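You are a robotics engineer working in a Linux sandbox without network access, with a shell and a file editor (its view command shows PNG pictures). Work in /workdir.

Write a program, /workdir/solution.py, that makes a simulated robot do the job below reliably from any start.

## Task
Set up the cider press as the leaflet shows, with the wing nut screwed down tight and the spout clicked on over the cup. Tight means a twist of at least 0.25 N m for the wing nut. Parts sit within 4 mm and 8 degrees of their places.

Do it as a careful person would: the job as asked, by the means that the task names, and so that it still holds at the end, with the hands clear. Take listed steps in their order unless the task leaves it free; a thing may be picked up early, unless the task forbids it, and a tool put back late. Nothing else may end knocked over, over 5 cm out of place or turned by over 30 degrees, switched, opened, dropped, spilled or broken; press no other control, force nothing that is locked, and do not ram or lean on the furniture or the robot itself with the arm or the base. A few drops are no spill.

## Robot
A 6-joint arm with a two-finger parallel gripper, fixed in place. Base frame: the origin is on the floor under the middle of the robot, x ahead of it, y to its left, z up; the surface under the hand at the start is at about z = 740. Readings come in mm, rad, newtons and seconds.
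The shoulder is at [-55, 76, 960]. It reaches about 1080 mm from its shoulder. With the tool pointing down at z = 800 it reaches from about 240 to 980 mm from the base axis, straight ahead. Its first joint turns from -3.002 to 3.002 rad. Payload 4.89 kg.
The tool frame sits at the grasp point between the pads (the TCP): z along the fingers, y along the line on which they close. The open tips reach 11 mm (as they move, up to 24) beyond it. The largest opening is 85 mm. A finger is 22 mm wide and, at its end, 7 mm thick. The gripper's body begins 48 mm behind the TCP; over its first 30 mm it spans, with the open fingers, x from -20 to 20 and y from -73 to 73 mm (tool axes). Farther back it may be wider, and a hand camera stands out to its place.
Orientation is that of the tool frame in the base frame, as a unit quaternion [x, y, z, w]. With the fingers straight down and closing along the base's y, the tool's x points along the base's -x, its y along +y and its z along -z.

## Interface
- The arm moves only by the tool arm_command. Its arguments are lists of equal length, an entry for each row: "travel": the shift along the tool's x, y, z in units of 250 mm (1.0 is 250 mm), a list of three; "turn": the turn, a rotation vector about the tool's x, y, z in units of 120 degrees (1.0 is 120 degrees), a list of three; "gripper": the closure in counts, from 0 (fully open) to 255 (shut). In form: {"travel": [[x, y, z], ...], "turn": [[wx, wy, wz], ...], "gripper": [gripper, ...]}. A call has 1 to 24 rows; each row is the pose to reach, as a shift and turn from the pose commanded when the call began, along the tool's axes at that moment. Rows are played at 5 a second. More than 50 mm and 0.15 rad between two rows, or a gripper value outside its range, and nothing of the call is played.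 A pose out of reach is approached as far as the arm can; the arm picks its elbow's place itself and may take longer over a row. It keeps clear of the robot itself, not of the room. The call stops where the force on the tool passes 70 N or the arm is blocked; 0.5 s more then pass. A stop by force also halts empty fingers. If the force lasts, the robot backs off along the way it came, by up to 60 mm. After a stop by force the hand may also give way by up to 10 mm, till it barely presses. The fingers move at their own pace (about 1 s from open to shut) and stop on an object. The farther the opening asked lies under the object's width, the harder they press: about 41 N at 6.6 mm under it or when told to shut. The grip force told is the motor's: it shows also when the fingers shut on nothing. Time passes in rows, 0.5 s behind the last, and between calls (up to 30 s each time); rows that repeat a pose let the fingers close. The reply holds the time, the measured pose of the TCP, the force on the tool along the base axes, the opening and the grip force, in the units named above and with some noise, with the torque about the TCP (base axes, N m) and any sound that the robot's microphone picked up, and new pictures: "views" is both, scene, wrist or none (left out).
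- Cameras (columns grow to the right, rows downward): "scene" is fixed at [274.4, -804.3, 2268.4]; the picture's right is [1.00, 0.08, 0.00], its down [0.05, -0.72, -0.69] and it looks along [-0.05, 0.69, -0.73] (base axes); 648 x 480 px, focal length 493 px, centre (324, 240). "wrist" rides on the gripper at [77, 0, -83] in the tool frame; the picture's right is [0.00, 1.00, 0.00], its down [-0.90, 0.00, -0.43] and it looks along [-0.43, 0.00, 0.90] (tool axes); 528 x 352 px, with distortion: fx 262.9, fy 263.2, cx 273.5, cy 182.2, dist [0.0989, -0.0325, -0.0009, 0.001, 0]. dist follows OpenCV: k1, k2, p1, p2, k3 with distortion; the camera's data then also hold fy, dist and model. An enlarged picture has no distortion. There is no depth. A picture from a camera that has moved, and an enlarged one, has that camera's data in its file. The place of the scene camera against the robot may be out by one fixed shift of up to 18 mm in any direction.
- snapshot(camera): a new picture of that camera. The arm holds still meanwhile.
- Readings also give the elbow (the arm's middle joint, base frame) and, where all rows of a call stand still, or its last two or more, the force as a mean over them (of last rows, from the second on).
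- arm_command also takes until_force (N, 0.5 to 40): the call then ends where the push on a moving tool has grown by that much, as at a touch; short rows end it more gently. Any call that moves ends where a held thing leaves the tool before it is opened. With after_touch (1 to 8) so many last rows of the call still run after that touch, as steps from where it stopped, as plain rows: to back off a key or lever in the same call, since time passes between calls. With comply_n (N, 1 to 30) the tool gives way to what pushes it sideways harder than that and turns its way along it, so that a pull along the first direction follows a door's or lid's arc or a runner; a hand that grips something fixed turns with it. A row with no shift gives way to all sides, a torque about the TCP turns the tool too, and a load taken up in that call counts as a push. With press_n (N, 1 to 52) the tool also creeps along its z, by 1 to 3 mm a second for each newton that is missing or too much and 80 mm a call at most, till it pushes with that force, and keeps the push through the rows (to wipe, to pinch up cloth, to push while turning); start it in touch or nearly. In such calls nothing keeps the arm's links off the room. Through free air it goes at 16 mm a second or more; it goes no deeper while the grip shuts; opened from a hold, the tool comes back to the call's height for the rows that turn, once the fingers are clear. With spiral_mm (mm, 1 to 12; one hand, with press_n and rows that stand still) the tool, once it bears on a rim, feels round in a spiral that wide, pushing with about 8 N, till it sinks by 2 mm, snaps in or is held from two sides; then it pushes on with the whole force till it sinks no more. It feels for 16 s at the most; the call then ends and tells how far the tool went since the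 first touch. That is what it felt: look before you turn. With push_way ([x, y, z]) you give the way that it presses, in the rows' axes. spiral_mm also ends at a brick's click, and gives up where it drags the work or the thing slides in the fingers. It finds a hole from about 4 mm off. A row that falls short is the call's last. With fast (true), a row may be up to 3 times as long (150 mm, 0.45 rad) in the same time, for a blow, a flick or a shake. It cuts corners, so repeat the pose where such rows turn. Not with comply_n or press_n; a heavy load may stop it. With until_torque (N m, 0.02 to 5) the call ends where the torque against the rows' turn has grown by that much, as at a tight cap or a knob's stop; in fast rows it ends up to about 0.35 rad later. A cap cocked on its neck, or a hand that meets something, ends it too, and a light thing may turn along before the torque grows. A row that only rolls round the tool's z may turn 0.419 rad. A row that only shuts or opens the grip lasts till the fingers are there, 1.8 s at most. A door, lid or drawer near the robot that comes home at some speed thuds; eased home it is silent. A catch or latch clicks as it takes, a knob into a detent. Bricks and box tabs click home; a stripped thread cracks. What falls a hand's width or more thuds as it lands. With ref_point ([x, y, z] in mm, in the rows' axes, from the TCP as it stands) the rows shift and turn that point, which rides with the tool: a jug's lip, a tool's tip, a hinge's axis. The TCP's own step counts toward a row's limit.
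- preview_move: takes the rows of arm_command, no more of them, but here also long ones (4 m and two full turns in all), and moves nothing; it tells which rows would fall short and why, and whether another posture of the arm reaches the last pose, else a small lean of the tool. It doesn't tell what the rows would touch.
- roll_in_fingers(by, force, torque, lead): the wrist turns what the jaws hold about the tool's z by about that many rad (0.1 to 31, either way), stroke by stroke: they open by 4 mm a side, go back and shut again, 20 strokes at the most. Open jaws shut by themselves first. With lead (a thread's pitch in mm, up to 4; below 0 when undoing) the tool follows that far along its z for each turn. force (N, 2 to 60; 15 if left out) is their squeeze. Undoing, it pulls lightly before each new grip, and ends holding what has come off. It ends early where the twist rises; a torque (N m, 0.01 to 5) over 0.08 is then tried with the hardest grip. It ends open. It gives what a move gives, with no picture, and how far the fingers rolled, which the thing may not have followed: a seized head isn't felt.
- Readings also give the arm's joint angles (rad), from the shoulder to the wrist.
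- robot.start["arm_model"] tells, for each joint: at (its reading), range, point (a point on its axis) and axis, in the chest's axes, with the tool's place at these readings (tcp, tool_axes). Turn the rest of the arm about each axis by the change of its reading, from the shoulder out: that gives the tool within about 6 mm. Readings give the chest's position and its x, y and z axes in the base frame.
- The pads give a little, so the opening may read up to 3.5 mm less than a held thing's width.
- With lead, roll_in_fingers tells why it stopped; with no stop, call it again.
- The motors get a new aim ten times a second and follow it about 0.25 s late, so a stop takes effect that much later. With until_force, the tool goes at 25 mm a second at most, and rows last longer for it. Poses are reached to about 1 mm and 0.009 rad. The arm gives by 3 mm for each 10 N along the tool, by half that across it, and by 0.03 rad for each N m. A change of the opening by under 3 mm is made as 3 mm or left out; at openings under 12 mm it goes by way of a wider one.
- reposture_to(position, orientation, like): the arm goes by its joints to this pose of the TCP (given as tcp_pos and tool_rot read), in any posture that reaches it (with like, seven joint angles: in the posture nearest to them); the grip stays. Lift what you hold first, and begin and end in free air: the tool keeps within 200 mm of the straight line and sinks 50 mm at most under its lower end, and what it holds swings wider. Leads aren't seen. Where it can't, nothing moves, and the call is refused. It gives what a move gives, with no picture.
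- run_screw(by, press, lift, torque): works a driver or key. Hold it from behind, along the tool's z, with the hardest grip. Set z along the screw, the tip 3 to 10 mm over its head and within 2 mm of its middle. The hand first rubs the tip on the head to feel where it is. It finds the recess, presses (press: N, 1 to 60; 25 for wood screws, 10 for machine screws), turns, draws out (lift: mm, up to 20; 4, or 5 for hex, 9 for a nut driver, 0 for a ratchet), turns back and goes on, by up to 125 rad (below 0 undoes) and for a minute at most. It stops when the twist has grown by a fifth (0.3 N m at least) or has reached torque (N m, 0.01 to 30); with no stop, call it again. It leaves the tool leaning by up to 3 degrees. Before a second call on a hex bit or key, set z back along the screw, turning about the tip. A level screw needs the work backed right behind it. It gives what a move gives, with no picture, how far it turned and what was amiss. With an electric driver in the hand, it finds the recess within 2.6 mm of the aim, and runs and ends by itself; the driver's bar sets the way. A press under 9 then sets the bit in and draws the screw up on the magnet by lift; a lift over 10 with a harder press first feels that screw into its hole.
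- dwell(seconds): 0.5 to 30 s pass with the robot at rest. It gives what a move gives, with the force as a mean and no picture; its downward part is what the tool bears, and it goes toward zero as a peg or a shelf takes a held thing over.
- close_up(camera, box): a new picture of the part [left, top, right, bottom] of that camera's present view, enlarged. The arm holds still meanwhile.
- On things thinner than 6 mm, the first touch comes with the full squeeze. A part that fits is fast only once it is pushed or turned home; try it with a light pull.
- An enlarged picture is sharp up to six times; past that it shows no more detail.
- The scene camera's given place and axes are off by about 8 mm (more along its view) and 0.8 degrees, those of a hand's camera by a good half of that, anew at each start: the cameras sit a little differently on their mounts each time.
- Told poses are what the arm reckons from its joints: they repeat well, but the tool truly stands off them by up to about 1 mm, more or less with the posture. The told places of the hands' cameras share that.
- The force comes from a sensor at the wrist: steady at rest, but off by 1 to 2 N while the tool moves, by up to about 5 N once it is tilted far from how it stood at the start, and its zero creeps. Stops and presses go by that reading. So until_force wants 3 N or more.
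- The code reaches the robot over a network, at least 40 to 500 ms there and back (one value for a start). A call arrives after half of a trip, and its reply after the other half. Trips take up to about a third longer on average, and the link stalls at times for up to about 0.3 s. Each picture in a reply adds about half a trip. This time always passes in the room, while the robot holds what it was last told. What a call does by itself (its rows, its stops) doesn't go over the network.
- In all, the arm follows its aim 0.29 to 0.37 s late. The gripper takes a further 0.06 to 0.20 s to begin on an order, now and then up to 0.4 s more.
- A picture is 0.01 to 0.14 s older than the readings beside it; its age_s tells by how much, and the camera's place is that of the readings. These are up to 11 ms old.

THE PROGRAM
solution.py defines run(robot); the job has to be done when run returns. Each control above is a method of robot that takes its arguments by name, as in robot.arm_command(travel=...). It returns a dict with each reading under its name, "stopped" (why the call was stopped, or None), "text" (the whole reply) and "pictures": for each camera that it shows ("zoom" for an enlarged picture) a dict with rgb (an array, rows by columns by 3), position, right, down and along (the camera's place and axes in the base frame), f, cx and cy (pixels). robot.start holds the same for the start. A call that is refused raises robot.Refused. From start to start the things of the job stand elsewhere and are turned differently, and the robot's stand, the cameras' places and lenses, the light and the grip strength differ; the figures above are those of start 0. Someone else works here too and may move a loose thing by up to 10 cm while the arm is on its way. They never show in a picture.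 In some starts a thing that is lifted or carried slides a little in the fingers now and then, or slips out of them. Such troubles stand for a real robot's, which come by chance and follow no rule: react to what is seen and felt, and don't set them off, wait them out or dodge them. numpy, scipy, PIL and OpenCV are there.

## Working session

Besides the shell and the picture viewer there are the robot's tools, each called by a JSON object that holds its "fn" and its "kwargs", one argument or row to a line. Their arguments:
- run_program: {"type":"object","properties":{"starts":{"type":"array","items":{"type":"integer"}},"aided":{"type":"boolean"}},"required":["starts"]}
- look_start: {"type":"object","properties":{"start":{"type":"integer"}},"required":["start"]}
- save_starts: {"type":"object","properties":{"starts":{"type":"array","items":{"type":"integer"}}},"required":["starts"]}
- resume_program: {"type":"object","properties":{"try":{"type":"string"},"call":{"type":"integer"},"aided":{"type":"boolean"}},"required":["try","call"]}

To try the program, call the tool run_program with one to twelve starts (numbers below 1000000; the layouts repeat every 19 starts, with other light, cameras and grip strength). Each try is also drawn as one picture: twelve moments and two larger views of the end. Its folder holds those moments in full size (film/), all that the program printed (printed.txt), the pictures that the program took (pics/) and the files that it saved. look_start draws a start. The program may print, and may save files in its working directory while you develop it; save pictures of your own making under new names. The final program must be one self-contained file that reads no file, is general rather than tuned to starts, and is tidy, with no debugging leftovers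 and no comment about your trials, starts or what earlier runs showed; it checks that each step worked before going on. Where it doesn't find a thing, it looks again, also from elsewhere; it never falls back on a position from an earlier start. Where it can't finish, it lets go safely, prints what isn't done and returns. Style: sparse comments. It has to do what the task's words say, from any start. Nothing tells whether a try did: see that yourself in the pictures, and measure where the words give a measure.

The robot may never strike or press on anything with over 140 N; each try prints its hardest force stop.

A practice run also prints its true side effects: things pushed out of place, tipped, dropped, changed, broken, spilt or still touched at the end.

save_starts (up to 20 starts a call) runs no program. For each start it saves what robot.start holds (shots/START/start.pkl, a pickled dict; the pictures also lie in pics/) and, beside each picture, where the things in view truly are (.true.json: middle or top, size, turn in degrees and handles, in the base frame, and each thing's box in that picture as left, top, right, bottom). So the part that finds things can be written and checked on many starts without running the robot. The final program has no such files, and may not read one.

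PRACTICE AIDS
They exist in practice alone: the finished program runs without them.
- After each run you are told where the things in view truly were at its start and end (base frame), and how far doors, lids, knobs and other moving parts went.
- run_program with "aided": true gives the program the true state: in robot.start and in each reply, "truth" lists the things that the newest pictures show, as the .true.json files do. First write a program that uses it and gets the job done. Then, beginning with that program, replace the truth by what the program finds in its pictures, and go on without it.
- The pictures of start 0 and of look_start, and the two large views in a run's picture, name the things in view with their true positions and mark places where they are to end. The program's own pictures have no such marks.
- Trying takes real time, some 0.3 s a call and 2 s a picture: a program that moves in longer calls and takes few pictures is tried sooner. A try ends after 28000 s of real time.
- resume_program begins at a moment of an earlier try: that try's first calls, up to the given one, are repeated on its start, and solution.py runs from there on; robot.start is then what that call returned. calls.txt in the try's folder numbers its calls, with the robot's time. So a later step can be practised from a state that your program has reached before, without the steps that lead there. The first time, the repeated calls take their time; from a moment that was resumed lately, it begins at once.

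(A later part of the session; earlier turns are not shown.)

{"fn": "run_program", "kwargs": {
  "starts": [92,93,94,95,96,97,98,99,100,101,102,103]
}}

```text
start 92: the program ran to its end; ended at 1203 s after 486 calls; force stops 0; side effects: none; picture: runs/041_start92/film.png
truly, at the start (base frame, mm): cider press stand middle [578.0, 282.0, 852.0], turned -45.0 degrees; drain plate middle [385.0, 378.0, 756.0], turned -45.0 degrees; apple pulp basket middle [377.0, 547.0, 783.0], turned -45.0 degrees; half board middle [782.0, 193.0, 760.0], turned -45.0 degrees; half board middle [911.0, -26.0, 754.0], turned -145.0 degrees; press block middle [655.0, 127.0, 757.0], turned 45.0 degrees; press block middle [654.0, 76.0, 757.0], turned 39.0 degrees; press block middle [711.0, 28.0, 757.0], turned -131.0 degrees; press block middle [757.0, 26.0, 757.0], turned 45.0 degrees; pressure plate middle [837.0, 9.0, 756.0], turned -45.0 degrees; wing nut middle [771.0, -49.0, 760.0], turned -45.0 degrees; painted tray middle [766.0, 80.0, 747.0], turned -45.0 degrees
truly, at the end (base frame, mm): cider press stand middle [578.0, 282.0, 852.0], turned -45.0 degrees; drain plate middle [603.0, 306.0, 818.0], turned -29.0 degrees; apple pulp basket middle [603.0, 306.0, 849.0], turned -45.0 degrees; half board middle [624.0, 328.0, 885.0], turned -45.0 degrees; half board middle [581.0, 285.0, 885.0], turned 135.0 degrees; press block middle [586.0, 323.0, 902.0], turned 45.0 degrees; press block middle [586.0, 289.0, 916.0], turned 135.0 degrees; press block middle [619.0, 323.0, 916.0], turned -45.0 degrees; press block middle [620.0, 289.0, 902.0], turned -135.0 degrees; pressure plate middle [603.0, 306.0, 937.0], turned 45.0 degrees; cider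 cup middle [515.0, 219.0, 774.0], turned -90.0 degrees; wing nut middle [602.0, 306.0, 961.0], turned 0.0 degrees; juice spout middle [533.0, 236.0, 816.0], turned -45.0 degrees; painted tray middle [377.0, 469.0, 747.0], turned -45.0 degrees; painted tray middle [766.0, 80.0, 747.0], turned -45.0 degrees
The cider press is set up.

start 93: the program ran to its end; ended at 1090 s after 507 calls; force stops 0; side effects: none; picture: runs/041_start93/film.png
truly, at the start (base frame, mm): cider press stand middle [649.0, 211.0, 852.0], turned -45.0 degrees; drain plate middle [456.0, 308.0, 756.0], turned -45.0 degrees; apple pulp basket middle [447.0, 476.0, 783.0], turned -45.0 degrees; half board middle [853.0, 122.0, 760.0], turned -45.0 degrees; half board middle [949.0, 26.0, 760.0], turned -45.0 degrees; press block middle [725.0, 57.0, 757.0], turned 45.0 degrees; press block middle [759.0, 23.0, 757.0], turned 45.0 degrees; press block middle [740.0, -116.0, 751.0], turned -31.0 degrees; press block middle [827.0, -45.0, 757.0], turned 45.0 degrees; pressure plate middle [907.0, -61.0, 756.0], turned -45.0 degrees; cider cup middle [564.0, 388.0, 766.0], turned -45.0 degrees; wing nut middle [854.0, -124.0, 760.0], turned 163.0 degrees; juice spout middle [353.0, 420.0, 758.0], turned -128.0 degrees; painted tray middle [837.0, 9.0, 747.0], turned -45.0 degrees
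truly, at the end (base frame, mm): cider press stand middle [649.0, 211.0, 852.0], turned -45.0 degrees; drain plate middle [674.0, 236.0, 818.0], turned -75.0 degrees; apple pulp basket middle [674.0, 236.0, 849.0], turned -45.0 degrees; half board middle [695.0, 257.0, 885.0], turned -45.0 degrees; half board middle [653.0, 214.0, 885.0], turned 135.0 degrees; press block middle [692.0, 252.0, 916.0], turned -46.0 degrees; press block middle [690.0, 219.0, 902.0], turned -136.0 degrees; press block middle [656.0, 220.0, 916.0], turned 134.0 degrees; press block middle [658.0, 253.0, 902.0], turned -136.0 degrees; pressure plate middle [674.0, 235.0, 937.0], turned -122.0 degrees; cider cup middle [587.0, 148.0, 774.0], turned -45.0 degrees; wing nut middle [673.0, 235.0, 961.0], turned 141.0 degrees; juice spout middle [604.0, 165.0, 816.0], turned -45.0 degrees; painted tray middle [448.0, 398.0, 747.0], turned -45.0 degrees; painted tray middle [836.0, 9.0, 747.0], turned -45.0 degrees
[154 p37] EXAMINED block [211. -89.  17.] 1 0.63
The cider press is set up.

start 94: the program ran to its end; ended at 1126 s after 483 calls; force stops 0; side effects: none; picture: runs/041_start94/film.png
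truly, at the start (base frame, mm): cider press stand middle [649.0, 211.0, 852.0], turned -45.0 degrees; drain plate middle [456.0, 308.0, 756.0], turned -45.0 degrees; apple pulp basket middle [448.0, 476.0, 783.0], turned -45.0 degrees; half board middle [853.0, 122.0, 760.0], turned -45.0 degrees; half board middle [949.0, 26.0, 760.0], turned -45.0 degrees; press block middle [725.0, 57.0, 757.0], turned 45.0 degrees; press block middle [759.0, 23.0, 757.0], turned 45.0 degrees; press block middle [793.0, -11.0, 757.0], turned 45.0 degrees; press block middle [827.0, -45.0, 757.0], turned 45.0 degrees; pressure plate middle [890.0, -75.0, 756.0], turned 51.0 degrees; cider cup middle [564.0, 387.0, 766.0], turned -45.0 degrees; wing nut middle [841.0, -120.0, 760.0], turned -45.0 degrees; juice spout middle [361.0, 426.0, 758.0], turned -162.0 degrees; painted tray middle [448.0, 398.0, 747.0], turned -45.0 degrees
truly, at the end (base frame, mm): cider press stand middle [649.0, 211.0, 852.0], turned -45.0 degrees; drain plate middle [674.0, 234.0, 818.0], turned -75.0 degrees; apple pulp basket middle [673.0, 234.0, 849.0], turned -45.0 degrees; half board middle [695.0, 256.0, 885.0], turned -45.0 degrees; half board middle [652.0, 213.0, 885.0], turned 135.0 degrees; press block middle [657.0, 217.0, 916.0], turned -44.0 degrees; press block middle [691.0, 217.0, 902.0], turned 45.0 degrees; press block middle [657.0, 251.0, 902.0], turned -135.0 degrees; press block middle [691.0, 251.0, 916.0], turned 135.0 degrees; pressure plate middle [674.0, 234.0, 937.0], turned 142.0 degrees; cider cup middle [586.0, 148.0, 774.0], turned -75.0 degrees; wing nut middle [673.0, 235.0, 961.0], turned -15.0 degrees; juice spout middle [604.0, 165.0, 816.0], turned -45.0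 degrees; painted tray middle [837.0, 9.0, 747.0], turned -45.0 degrees; painted tray middle [448.0, 398.0, 747.0], turned -45.0 degrees
The cider press is set up.

start 95: the program ran to its end; ended at 1071 s after 499 calls; force stops 0; side effects: none; picture: runs/041_start95/film.png
truly, at the start (base frame, mm): cider press stand middle [614.0, 317.0, 852.0], turned -45.0 degrees; drain plate middle [421.0, 414.0, 756.0], turned -45.0 degrees; apple pulp basket middle [412.0, 582.0, 783.0], turned -45.0 degrees; half board middle [818.0, 228.0, 760.0], turned -45.0 degrees; half board middle [914.0, 132.0, 760.0], turned -45.0 degrees; press block middle [690.0, 163.0, 757.0], turned 45.0 degrees; press block middle [724.0, 129.0, 757.0], turned 45.0 degrees; press block middle [746.0, 50.0, 757.0], turned -24.0 degrees; press block middle [815.0, 142.0, 757.0], turned 147.0 degrees; pressure plate middle [872.0, 45.0, 756.0], turned -45.0 degrees; cider cup middle [552.0, 511.0, 766.0], turned 120.0 degrees; wing nut middle [822.0, -89.0, 754.0], turned -3.0 degrees; juice spout middle [269.0, 487.0, 758.0], turned 22.0 degrees; painted tray middle [801.0, 115.0, 747.0], turned -45.0 degrees
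truly, at the end (base frame, mm): cider press stand middle [614.0, 317.0, 852.0], turned -45.0 degrees; drain plate middle [638.0, 341.0, 818.0], turned -43.0 degrees; apple pulp basket middle [638.0, 342.0, 849.0], turned -45.0 degrees; half board middle [659.0, 363.0, 885.0], turned -45.0 degrees; half board middle [616.0, 320.0, 885.0], turned 135.0 degrees; press block middle [620.0, 324.0, 916.0], turned -46.0 degrees; press block middle [620.0, 359.0, 902.0], turned 44.0 degrees; press block middle [654.0, 358.0, 916.0], turned 134.0 degrees; press block middle [654.0, 325.0, 902.0], turned -136.0 degrees; pressure plate middle [637.0, 342.0, 937.0], turned -121.0 degrees; cider cup middle [550.0, 255.0, 774.0], turned 90.0 degrees; wing nut middle [638.0, 341.0, 961.0], turned -21.0 degrees; juice spout middle [568.0, 271.0, 816.0], turned -45.0 degrees; painted tray middle [412.0, 504.0, 747.0], turned -45.0 degrees; painted tray middle [801.0, 115.0, 747.0], turned -45.0 degrees
The cider press is set up.

start 96: the program ran to its end; ended at 1174 s after 488 calls; force stops 0; side effects: none; picture: runs/041_start96/film.png
truly, at the start (base frame, mm): cider press stand middle [649.0, 282.0, 852.0], turned -45.0 degrees; drain plate middle [423.0, 379.0, 756.0], turned -52.0 degrees; apple pulp basket middle [435.0, 547.0, 783.0], turned -52.0 degrees; half board middle [853.0, 193.0, 760.0], turned -45.0 degrees; half board middle [949.0, 97.0, 760.0], turned -45.0 degrees; press block middle [725.0, 127.0, 757.0], turned 45.0 degrees; press block middle [729.0, 84.0, 757.0], turned -132.0 degrees; press block middle [813.0, 81.0, 757.0], turned -152.0 degrees; press block middle [827.0, 26.0, 757.0], turned 45.0 degrees; pressure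 plate middle [907.0, 9.0, 756.0], turned -45.0 degrees; cider cup middle [544.0, 473.0, 766.0], turned 115.0 degrees; wing nut middle [708.0, -16.0, 754.0], turned -33.0 degrees; juice spout middle [352.0, 471.0, 758.0], turned -135.0 degrees; painted tray middle [836.0, 80.0, 747.0], turned -45.0 degrees
truly, at the end (base frame, mm): cider press stand middle [649.0, 282.0, 852.0], turned -45.0 degrees; drain plate middle [674.0, 306.0, 818.0], turned -52.0 degrees; apple pulp basket middle [674.0, 306.0, 849.0], turned -45.0 degrees; half board middle [695.0, 327.0, 885.0], turned -45.0 degrees; half board middle [651.0, 284.0, 885.0], turned 135.0 degrees; press block middle [657.0, 288.0, 916.0], turned -45.0 degrees; press block middle [691.0, 322.0, 916.0], turned -44.0 degrees; press block middle [690.0, 289.0, 902.0], turned -135.0 degrees; press block middle [657.0, 323.0, 902.0], turned 45.0 degrees; pressure plate middle [674.0, 306.0, 937.0], turned 45.0 degrees; cider cup middle [586.0, 218.0, 774.0], turned 85.0 degrees; wing nut middle [673.0, 306.0, 961.0], turned -12.0 degrees; juice spout middle [603.0, 236.0, 816.0], turned -45.0 degrees; painted tray middle [837.0, 80.0, 747.0], turned -45.0 degrees; painted tray middle [425.0, 470.0, 747.0], turned -52.0 degrees; cider press leaflet middle [891.0, 499.0, 873.0], turned -44.0 degrees
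The cider press is set up.

start 97: the program ran to its end; ended at 1495 s after 643 calls; force stops 0; side effects: cider nut on the floor; picture: runs/041_start97/film.png
truly, at the start (base frame, mm): cider press stand middle [649.0, 352.0, 852.0], turned -45.0 degrees; drain plate middle [456.0, 449.0, 756.0], turned -45.0 degrees; apple pulp basket middle [447.0, 617.0, 783.0], turned -45.0 degrees; half board middle [853.0, 264.0, 760.0], turned -45.0 degrees; half board middle [949.0, 167.0, 760.0], turned -45.0 degrees; press block middle [725.0, 198.0, 757.0], turned 45.0 degrees; press block middle [759.0, 164.0, 757.0], turned 45.0 degrees; press block middle [968.0, 38.0, 751.0], turned 33.0 degrees; press block middle [835.0, 115.0, 757.0], turned 56.0 degrees; pressure plate middle [907.0, 80.0, 756.0], turned -45.0 degrees; cider cup middle [564.0, 529.0, 766.0], turned -45.0 degrees; wing nut middle [815.0, -56.0, 756.0], turned -160.0 degrees; juice spout middle [370.0, 553.0, 758.0], turned 132.0 degrees
truly, at the end (base frame, mm): cider press stand middle [649.0, 352.0, 852.0], turned -45.0 degrees; apple pulp basket middle [674.0, 376.0, 849.0], turned -45.0 degrees; half board middle [652.0, 354.0, 885.0], turned 135.0 degrees; press block middle [690.0, 393.0, 916.0], turned -45.0 degrees; press block middle [657.0, 393.0, 902.0], turned 45.0 degrees; press block middle [657.0, 359.0, 916.0], turned 135.0 degrees; press block middle [691.0, 359.0, 902.0], turned -135.0 degrees; pressure plate middle [674.0, 377.0, 937.0], turned 45.0 degrees; cider cup middle [564.0, 529.0, 766.0], turned -45.0 degrees; juice spout middle [370.0, 553.0, 758.0], turned 132.0 degrees; painted tray middle [837.0, 151.0, 747.0], turned -45.0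 degrees; cider press leaflet middle [906.0, 583.0, 873.0], turned -52.0 degrees
[205 p43] SLIP block [163. -89.  57.]
[222 p49] EXAMINED block [151. -81.  14.] 91 0.8
[223 p49] PLAN ASIDE block 2.49 1234 (np.float64(82.3), 3)
[228 p50] PLAN ASIDE block 2.4 1425 (np.float64(82.3), 0)
[252 p54] EXAMINED block [214. -96.  17.] 0 0.74
[292 p61] SLIP block [257. -24.  83.]
[310 p67] EXAMINED block [255. -19.  17.] 0 0.77
[377 p79] SLIP wing nut [ 407. -175.   88.]
[435 p101] EXAMINED wing nut [  13. -147.   25.] 92 0.27
[436 p101] VENTURE 0
[458 p111] EXAMINED wing nut [168. 202.  43.] 89 0.3
[489 p123] EXAMINED wing nut [-537.  -61.   30.] 80 0.3
[490 p123] VENTURE 0
[513 p133] EXAMINED wing nut [-542.   56.   16.] 96 0.29
[536 p142] VENTURE 0
[573 p156] VENTURE 0
[614 p172] VENTURE 0
[641 p182] VENTURE 0
[642 p182] TRACE Traceback (most recent call last):
  File "/workdir/src/f_jo
Stopped: the wing nut was not found. Not done: wing nut, cup, spout

start 98: the program ran to its end; ended at 1161 s after 544 calls; force stops 0; side effects: none; picture: runs/041_start98/film.png
truly, at the start (base frame, mm): cider press stand middle [755.0, 246.0, 852.0], turned -45.0 degrees; drain plate middle [562.0, 343.0, 756.0], turned -45.0 degrees; apple pulp basket middle [554.0, 511.0, 783.0], turned -45.0 degrees; half board middle [959.0, 157.0, 760.0], turned -45.0 degrees; half board middle [1055.0, 61.0, 760.0], turned -45.0 degrees; press block middle [832.0, 92.0, 757.0], turned 45.0 degrees; press block middle [866.0, 58.0, 757.0], turned 45.0 degrees; press block middle [899.0, 24.0, 757.0], turned 45.0 degrees; press block middle [933.0, -10.0, 757.0], turned 45.0 degrees; pressure plate middle [1013.0, -26.0, 756.0], turned -45.0 degrees; cider cup middle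 [670.0, 423.0, 766.0], turned -45.0 degrees; wing nut middle [899.0, -127.0, 757.0], turned -11.0 degrees; juice spout middle [435.0, 473.0, 758.0], turned 145.0 degrees; painted tray middle [554.0, 433.0, 747.0], turned -45.0 degrees
truly, at the end (base frame, mm): cider press stand middle [755.0, 246.0, 852.0], turned -45.0 degrees; drain plate middle [779.0, 270.0, 818.0], turned -46.0 degrees; apple pulp basket middle [779.0, 270.0, 849.0], turned -45.0 degrees; half board middle [758.0, 249.0, 885.0], turned 135.0 degrees; half board middle [801.0, 292.0, 885.0], turned -45.0 degrees; press block middle [762.0, 287.0, 902.0], turned 45.0 degrees; press block middle [763.0, 254.0, 916.0], turned -45.0 degrees; press block middle [796.0, 288.0, 916.0], turned 135.0 degrees; press block middle [796.0, 253.0, 902.0], turned 45.0 degrees; pressure plate middle [779.0, 270.0, 937.0], turned 0.0 degrees; cider cup middle [692.0, 183.0, 774.0], turned -75.0 degrees; wing nut middle [779.0, 270.0, 961.0], turned -14.0 degrees; juice spout middle [710.0, 200.0, 816.0], turned -45.0 degrees; painted tray middle [554.0, 433.0, 747.0], turned -45.0 degrees; painted tray middle [943.0, 45.0, 747.0], turned -45.0 degrees
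[117 p28] PLAN ASIDE half board 0.5 1061 (np.float64(44.287190585387876), 2)
[122 p29] PLAN ASIDE half board 0.5 1067 (np.float64(44.287190585387876), 2)
[143 p33] EXAMINED half board [-216.  -99.   19.] 1 0.78
[211 p48] EXAMINED block [ 174. -116.   16.] 0 0.82
The cider press is set up.

start 99: the program ran to its end; ended at 1446 s after 652 calls; force stops 0; side effects: none; picture: runs/041_start99/film.png
truly, at the start (base frame, mm): cider press stand middle [614.0, 317.0, 852.0], turned -45.0 degrees; drain plate middle [404.0, 413.0, 756.0], turned -41.0 degrees; apple pulp basket middle [385.0, 581.0, 783.0], turned -41.0 degrees; half board middle [818.0, 228.0, 760.0], turned -45.0 degrees; half board middle [914.0, 132.0, 760.0], turned -45.0 degrees; press block middle [689.0, 175.0, 757.0], turned -137.0 degrees; press block middle [703.0, 106.0, 757.0], turned -120.0 degrees; press block middle [817.0, -8.0, 757.0], turned 103.0 degrees; press block middle [792.0, 61.0, 757.0], turned 45.0 degrees; pressure plate middle [872.0, 45.0, 756.0], turned -45.0 degrees; cider cup middle [491.0, 504.0, 766.0], turned -41.0 degrees; wing nut middle [713.0, -34.0, 754.0], turned 4.0 degrees; juice spout middle [331.0, 490.0, 758.0], turned -180.0 degrees; painted tray middle [801.0, 115.0, 747.0], turned -45.0 degrees
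truly, at the end (base frame, mm): cider press stand middle [614.0, 317.0, 852.0], turned -45.0 degrees; drain plate middle [639.0, 341.0, 818.0], turned -35.0 degrees; apple pulp basket middle [639.0, 341.0, 849.0], turned -45.0 degrees; half board middle [660.0, 363.0, 885.0], turned -45.0 degrees; half board middle [618.0, 320.0, 885.0], turned 134.0 degrees; press block middle [623.0, 324.0, 916.0], turned -44.0 degrees; press block middle [655.0, 358.0, 916.0], turned -44.0 degrees; press block middle [656.0, 324.0, 902.0], turned 45.0 degrees; press block middle [622.0, 358.0, 902.0], turned 45.0 degrees; pressure plate middle [639.0, 341.0, 937.0], turned 46.0 degrees; cider cup middle [549.0, 253.0, 774.0], turned -47.0 degrees; wing nut middle [638.0, 341.0, 961.0], turned 140.0 degrees; juice spout middle [551.0, 252.0, 774.0], turned -94.0 degrees; painted tray middle [801.0, 115.0, 747.0], turned -45.0 degrees
truly, parts that move: radio tuning knob turns from 0 (shut) to 270 (open) degrees: 0 at the start, 0 to 0 on the way, 0 at the end
[157 p35] SLIP block [362.   0.  83.]
[175 p41] EXAMINED block [339. -27.  21.] 103 0.72
[176 p41] PLAN ASIDE block 2.77 806 (np.float64(82.3), 3)
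[179 p42] PLAN ASIDE block 2.85 801 (np.float64(82.3), 2)
[203 p46] EXAMINED block [-355.   -7.   17.] 1 0.78
[360 p75] SLIP wing nut [177.   0. 114.]
[376 p81] EXAMINED wing nut [218.  28.  19.] 90 0.68
[377 p81] PLAN ASIDE wing nut 2.06 983 (np.float64(74.4), 6)
[381 p82] PLAN ASIDE wing nut 2.14 941 (np.float64(74.4), 7)
[405 p86] EXAMINED wing nut [277.   8.  20.] 1 0.71
[419 p88] SLIP wing nut [222.   6.  85.]
[437 p94] EXAMINED wing nut [260.  15.  21.] 0 0.64
[624 p119] SLIP spout [   0. -102.  260.]
[650 p129] EXAMINED spout [   2. -126.   34.] 91 0.76
[651 p129] PLAN ASIDE spout inf 3091 None
[651 p129] TRACE Traceback (most recent call last):
  File "/workdir/src/f_jo
Stopped: there is no way to grip the spout. Not done: spout

start 100: the program ran to its end; ended at 1136 s after 513 calls; force stops 0; side effects: none; picture: runs/041_start100/film.png
truly, at the start (base frame, mm): cider press stand middle [684.0, 175.0, 852.0], turned -45.0 degrees; drain plate middle [471.0, 254.0, 756.0], turned -45.0 degrees; apple pulp basket middle [463.0, 422.0, 783.0], turned -45.0 degrees; half board middle [888.0, 87.0, 760.0], turned -45.0 degrees; half board middle [985.0, -9.0, 760.0], turned -45.0 degrees; press block middle [761.0, 21.0, 757.0], turned 45.0 degrees; press block middle [795.0, -13.0, 757.0], turned 45.0 degrees; press block middle [904.0, -239.0, 751.0], turned -136.0 degrees; press block middle [893.0, -13.0, 757.0], turned 131.0 degrees; pressure plate middle [943.0, -97.0, 756.0], turned -45.0 degrees; cider cup middle [585.0, 364.0, 766.0], turned 117.0 degrees; wing nut middle [989.0, -153.0, 754.0], turned 48.0 degrees; juice spout middle [359.0, 327.0, 758.0], turned -92.0 degrees; painted tray middle [463.0, 345.0,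 747.0], turned -45.0 degrees; coffee jug middle [408.0, 832.0, 975.0], turned 45.0 degrees
truly, at the end (base frame, mm): cider press stand middle [685.0, 176.0, 852.0], turned -45.0 degrees; drain plate middle [710.0, 200.0, 818.0], turned -75.0 degrees; apple pulp basket middle [710.0, 200.0, 849.0], turned -45.0 degrees; half board middle [688.0, 179.0, 885.0], turned 135.0 degrees; half board middle [730.0, 221.0, 885.0], turned -45.0 degrees; press block middle [692.0, 218.0, 902.0], turned 45.0 degrees; press block middle [727.0, 217.0, 916.0], turned 135.0 degrees; press block middle [693.0, 184.0, 916.0], turned 135.0 degrees; press block middle [726.0, 183.0, 902.0], turned -135.0 degrees; pressure plate middle [709.0, 200.0, 937.0], turned -119.0 degrees; cider cup middle [622.0, 112.0, 774.0], turned 102.0 degrees; wing nut middle [709.0, 200.0, 961.0], turned 152.0 degrees; juice spout middle [639.0, 130.0, 816.0], turned -45.0 degrees; painted tray middle [463.0, 345.0, 747.0], turned -45.0 degrees; painted tray middle [872.0, -26.0, 747.0], turned -45.0 degrees
The cider press is set up.

start 101: the program ran to its end; ended at 1127 s after 490 calls; force stops 0; side effects: none; picture: runs/041_start101/film.png
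truly, at the start (base frame, mm): cider press stand middle [614.0, 175.0, 852.0], turned -45.0 degrees; drain plate middle [421.0, 272.0, 756.0], turned -45.0 degrees; apple pulp basket middle [412.0, 441.0, 783.0], turned -45.0 degrees; half board middle [818.0, 87.0, 760.0], turned -45.0 degrees; half board middle [914.0, -9.0, 760.0], turned -45.0 degrees; press block middle [690.0, 21.0, 757.0], turned 45.0 degrees; press block middle [724.0, -13.0, 757.0], turned 45.0 degrees; press block middle [744.0, -90.0, 757.0], turned -133.0 degrees; press block middle [997.0, -72.0, 751.0], turned -126.0 degrees; pressure plate middle [872.0, -97.0, 756.0], turned -45.0 degrees; cider cup middle [529.0, 352.0, 766.0], turned -45.0 degrees; wing nut middle [757.0, -198.0, 754.0], turned -28.0 degrees; juice spout middle [257.0, 368.0, 758.0], turned -152.0 degrees; painted tray middle [412.0, 363.0, 747.0], turned -45.0 degrees
truly, at the end (base frame, mm): cider press stand middle [614.0, 176.0, 852.0], turned -45.0 degrees; drain plate middle [638.0, 200.0, 818.0], turned -90.0 degrees; apple pulp basket middle [639.0, 200.0, 849.0], turned -45.0 degrees; half board middle [660.0, 221.0, 885.0], turned -45.0 degrees; half board middle [617.0, 179.0, 885.0], turned 135.0 degrees; press block middle [622.0, 183.0, 916.0], turned -44.0 degrees; press block middle [622.0, 217.0, 902.0], turned 45.0 degrees; press block middle [656.0, 183.0, 902.0], turned 45.0 degrees; press block middle [656.0, 216.0, 916.0], turned -45.0 degrees; pressure plate middle [639.0, 200.0, 937.0], turned 45.0 degrees; cider cup middle [551.0, 112.0, 774.0], turned -59.0 degrees; wing nut middle [638.0, 200.0, 961.0], turned -27.0 degrees; juice spout middle [568.0, 130.0, 816.0], turned -45.0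 degrees; painted tray middle [412.0, 363.0, 747.0], turned -45.0 degrees; painted tray middle [801.0, -26.0, 747.0], turned -45.0 degrees
The cider press is set up.

start 102: the program ran to its end; ended at 1371 s after 584 calls; force stops 0; side effects: none; picture: runs/041_start102/film.png
truly, at the start (base frame, mm): cider press stand middle [578.0, 282.0, 852.0], turned -45.0 degrees; drain plate middle [385.0, 378.0, 756.0], turned -45.0 degrees; apple pulp basket middle [377.0, 547.0, 783.0], turned -45.0 degrees; half board middle [782.0, 193.0, 760.0], turned -45.0 degrees; half board middle [845.0, 104.0, 760.0], turned 23.0 degrees; press block middle [655.0, 127.0, 757.0], turned 45.0 degrees; press block middle [689.0, 93.0, 757.0], turned 45.0 degrees; press block middle [723.0, 60.0, 757.0], turned 45.0 degrees; press block middle [647.0, -19.0, 751.0], turned -45.0 degrees; pressure plate middle [785.0, -32.0, 756.0], turned 135.0 degrees; cider cup middle [493.0, 458.0, 766.0], turned -45.0 degrees; wing nut middle [781.0, -138.0, 757.0], turned -63.0 degrees; juice spout middle [265.0, 435.0, 758.0], turned -11.0 degrees
truly, at the end (base frame, mm): cider press stand middle [578.0, 282.0, 852.0], turned -45.0 degrees; drain plate middle [603.0, 306.0, 818.0], turned -121.0 degrees; apple pulp basket middle [603.0, 305.0, 849.0], turned -45.0 degrees; half board middle [625.0, 327.0, 885.0], turned -46.0 degrees; half board middle [581.0, 284.0, 885.0], turned 135.0 degrees; press block middle [620.0, 322.0, 916.0], turned -46.0 degrees; press block middle [619.0, 289.0, 902.0], turned 44.0 degrees; press block middle [586.0, 323.0, 902.0], turned 44.0 degrees; press block middle [586.0, 289.0, 916.0], turned -46.0 degrees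; pressure plate middle [603.0, 306.0, 937.0], turned -136.0 degrees; cider cup middle [515.0, 218.0, 774.0], turned -75.0 degrees; wing nut middle [602.0, 306.0, 961.0], turned -20.0 degrees; juice spout middle [533.0, 236.0, 816.0], turned -45.0 degrees; painted tray middle [377.0, 469.0, 747.0], turned -45.0 degrees; painted tray middle [766.0, 80.0, 747.0], turned -45.0 degrees
[39 p16] EXAMINED drain plate [-206.  -72.   15.] 0 0.72
[223 p52] SLIP block [163. -89.  57.]
[240 p58] EXAMINED block [166. -88.  17.] 1 0.86
[331 p77] EXAMINED wing nut [-258.   86.   25.] 121 0.25
[345 p83] EXAMINED wing nut [-164.   58.   33.] 95 0.27
[352 p86] EXAMINED wing nut [-152.   43.   33.] 100 0.28
The cider press is set up.

start 103: the program ran to its end; ended at 1071 s after 523 calls; force stops 0; side effects: none; picture: runs/041_start103/film.png
truly, at the start (base frame, mm): cider press stand middle [578.0, 211.0, 852.0], turned -45.0 degrees; drain plate middle [385.0, 308.0, 756.0], turned -45.0 degrees; apple pulp basket middle [377.0, 476.0, 783.0], turned -45.0 degrees; half board middle [782.0, 122.0, 760.0], turned -45.0 degrees; half board middle [879.0, 26.0, 760.0], turned -45.0 degrees; press block middle [655.0, 57.0, 757.0], turned 45.0 degrees; press block middle [689.0, 23.0, 757.0], turned 45.0 degrees; press block middle [758.0, 9.0, 757.0], turned 37.0 degrees; press block middle [757.0, -45.0, 757.0], turned 45.0 degrees; pressure plate middle [837.0, -61.0, 756.0], turned -45.0 degrees; cider cup middle [493.0, 388.0, 766.0], turned -45.0 degrees; wing nut middle [743.0, -181.0, 754.0], turned -66.0 degrees; juice spout middle [289.0, 419.0, 758.0], turned -115.0 degrees; painted tray middle [766.0, 9.0, 747.0], turned -45.0 degrees
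truly, at the end (base frame, mm): cider press stand middle [578.0, 211.0, 852.0], turned -45.0 degrees; drain plate middle [603.0, 236.0, 818.0], turned -99.0 degrees; apple pulp basket middle [603.0, 236.0, 849.0], turned -45.0 degrees; half board middle [625.0, 257.0, 885.0], turned -45.0 degrees; half board middle [582.0, 214.0, 885.0], turned 135.0 degrees; press block middle [586.0, 219.0, 916.0], turned 134.0 degrees; press block middle [620.0, 219.0, 902.0], turned -135.0 degrees; press block middle [620.0, 253.0, 916.0], turned 134.0 degrees; press block middle [586.0, 253.0, 902.0], turned -135.0 degrees; pressure plate middle [603.0, 235.0, 937.0], turned -120.0 degrees; cider cup middle [516.0, 148.0, 774.0], turned -3.0 degrees; wing nut middle [602.0, 235.0, 961.0], turned -87.0 degrees; juice spout middle [533.0, 165.0, 816.0], turned -45.0 degrees; painted tray middle [377.0, 398.0, 747.0], turned -45.0 degrees; painted tray middle [766.0, 9.0, 747.0], turned -45.0 degrees
[461 p83] SLIP spout [-217.  -40.   83.]
[478 p89] EXAMINED spout [-254.  -28.   18.] 1 0.68
The cider press is set up.
```

```bash
cd /workdir; grep -n 'CHECKPOINT' runs/041_start99/notes.txt | tail -3; awk -F'[[ ]' '$2>=615' runs/041_start99/notes.txt | cut -c1-200 | head -20; grep -A1 '^\[37[67]\]' runs/041_start97/log.txt | cut -c1-700; awk -F'[[ ]' '$2>=300 && $2<=365' runs/041_start102/notes.txt | grep -v 'lower\|stand\|held\|off' | cut -c1-200
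```

```text
325:[581 p112] CHECKPOINT s10
340:[608 p117] CHECKPOINT s11
353:[636 p123] CHECKPOINT slip636
[616 p119] refit spout 0.82 0.86 1.84 -0.51 [-0.25  0.64  0.89]
[616 p119] refit spout 0.68 0.73 2.2 -0.82 [ 0.03 -0.04 -0.02]
[621 p119] gripped 28.1 33.8 [-0.3  0.9  0.3] [0.51 0.41 0.58]
[622 p119] lifted 28.1 34.1 [-1.   0.3 -0.8] [-0.07 -0.16  0.  ]
[624 p119] SLIP spout [   0. -102.  260.]
[629 p120] seated spout [ 1.28  1.16 -0.15] [-0.3   0.36 -0.75] 0.25
[631 p121] seated spout [ 0.56 -0.27  0.86] [ 1.19 -0.71  0.2 ] 0.33
[633 p122] seated spout [ 0.78 -0.1   0.05] [ 0.19 -0.44  1.16] 0.28
[636 p123] seated spout [-0.23  0.66  0.1 ] [-0.44 -2.23 -1.59] 0.28
[636 p123] CHECKPOINT slip636
[643 p126] sightings spout 150 (1, -125, 32, 93, 0.69) (3, -130, 45, 161, 0.51) (-7, -123, 37, 5, 0.45) (3, -124, 31, 109, 0.45) (-4, -117, 35, 79, 0.42) (7, -132, 55, 144, 0.38)
[650 p129] sightings spout 47.56 (1, -126, 34, 91, 0.76) (1, -126, 33, 90, 0.76) (-3, -121, 31, 90, 0.47) (0, -122, 43, 41, 0.38) (-5, -120, 40, 89, 0.37) (-2, -114, 30, 148, 0.39)
[650 p129] EXAMINED spout [   2. -126.   34.] 91 0.76
[651 p129] plan spout inf
[651 p129] PLAN ASIDE spout inf 3091 None
[651 p129] TRACE Traceback (most recent call last):
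<run_path>.Trouble: there is no way to grip the spout
[376] arm_command {}
   clock: 835.0 | tcp_pos: [813.8, -57.8, 811.1] | tool_rot: [0.814, -0.577, 0.018, -0.063] | force: [-0.2, -0.5, -0.2] | moment: [0.08, -0.04, -0.02] | gripper_width: 73.5 | grip_force: 31.5 | joint angles: [-0.29, 0.773, 0.0, 1.395, 2.244, 1.463, -2.194] | elbow: [346.0, -77.7, 1263.9] | joints allow a turn about the tool's z of: [5.236, -0.873] | chest position: [-0.0, -0.0, 960.2] | chest axes: [[1.0, 0.0, 0.0], [0.0, 1.0, 0.0], [0.0, 0.0, 1.0]]
[377] arm_command {}
   clock: 836.7 | tcp_pos: [835.0, -36.4, 842.6] | tool_rot: [0.814, -0.577, 0.017, -0.063] | force: [0.1, 0.4, 1.0] | moment: [-0.06, 0.01, -0.01] | gripper_width: 62.9 | grip_force: 0.1 | joint angles: [-0.253, 0.775, 0.0, 1.3, 2.152, 1.466, -2.157] | elbow: [348.8, -68.3, 1264.0] | joints allow a turn about the tool's z of: [5.061, -0.873] | chest position: [0.1, -0.0, 960.2] | chest axes: [[1.0, 0.0, -0.0001], [0.0, 1.0, 0.0], [0.0001, 0.0, 1.0]] | heard: thud, thud | stopped in row 5: the held thing left the tool; the commanded pose is now the measured one
[300 p70] refit pressure plate 0.82 0.82 0.13 -0.13 [-0.04  0.18  0.09]
[300 p70] refit pressure plate 0.81 0.81 0.13 -0.21 [ 0.02 -0.05 -0.07]
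[305 p70] gripped 26.4 24.4 [-0.7  0.   1. ] [-0.21 -0.09 -0.28]
[306 p70] lifted 26.4 25.0 [-0.2  0.5 -1.9] [-0.07 -0.04 -0.02]
[321 p73] seated pressure plate [ 0.09  0.13 -0.32] [ 0.05 -0.23 -0.  ] 0.75
[321 p73] CHECKPOINT s9
[322 p73] plan wing nut 0.05
[325 p74] refit wing nut 0.22 0.23 3.26 -0.44 [ 1.65 -2.9   0.  ]
[331 p77] sightings wing nut 61.1 (-258, 86, 25, 121, 0.25) (-321, 85, 26, 123, 0.19) (-278, 84, 17, 109, 0.18) (-274, 83, 21, 133, 0.18) (-304, 78, 15, 15, 0.19)
[331 p77] EXAMINED wing nut [-258.   86.   25.] 121 0.25
[338 p80] sightings wing nut 150 (-181, 63, 32, 92, 0.36) (-156, 78, 40, 114, 0.28) (-133, 58, 14, 116, 0.26) (-208, 8, 42, 109, 0.25) (-404, -27, 49, 92, 0.18) (-221, -13, 14, 72, 0.18)
[345 p83] sightings wing nut 61.1 (-163, 57, 32, 95, 0.27) (-208, 80, 23, 89, 0.21) (-154, 77, 15, 92, 0.22) (-196, 86, 9, 132, 0.19) (-142, 77, 41, 104, 0.16)
[345 p83] EXAMINED wing nut [-164.   58.   33.] 95 0.27
[352 p86] sightings wing nut 61.1 (-151, 42, 32, 100, 0.28) (-162, 59, 26, 103, 0.24) (-136, 57, 23, 100, 0.22) (-166, 80, 29, 113, 0.21) (-149, 79, 29, 110, 0.19) (-149, 77, 17, 90, 0.2)
[352 p86] EXAMINED wing nut [-152.   43.   33.] 100 0.28
[362 p90] found wing nut [ 442.73 -187.26   14.48] 0.49
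[363 p90] plan wing nut 2.66
```

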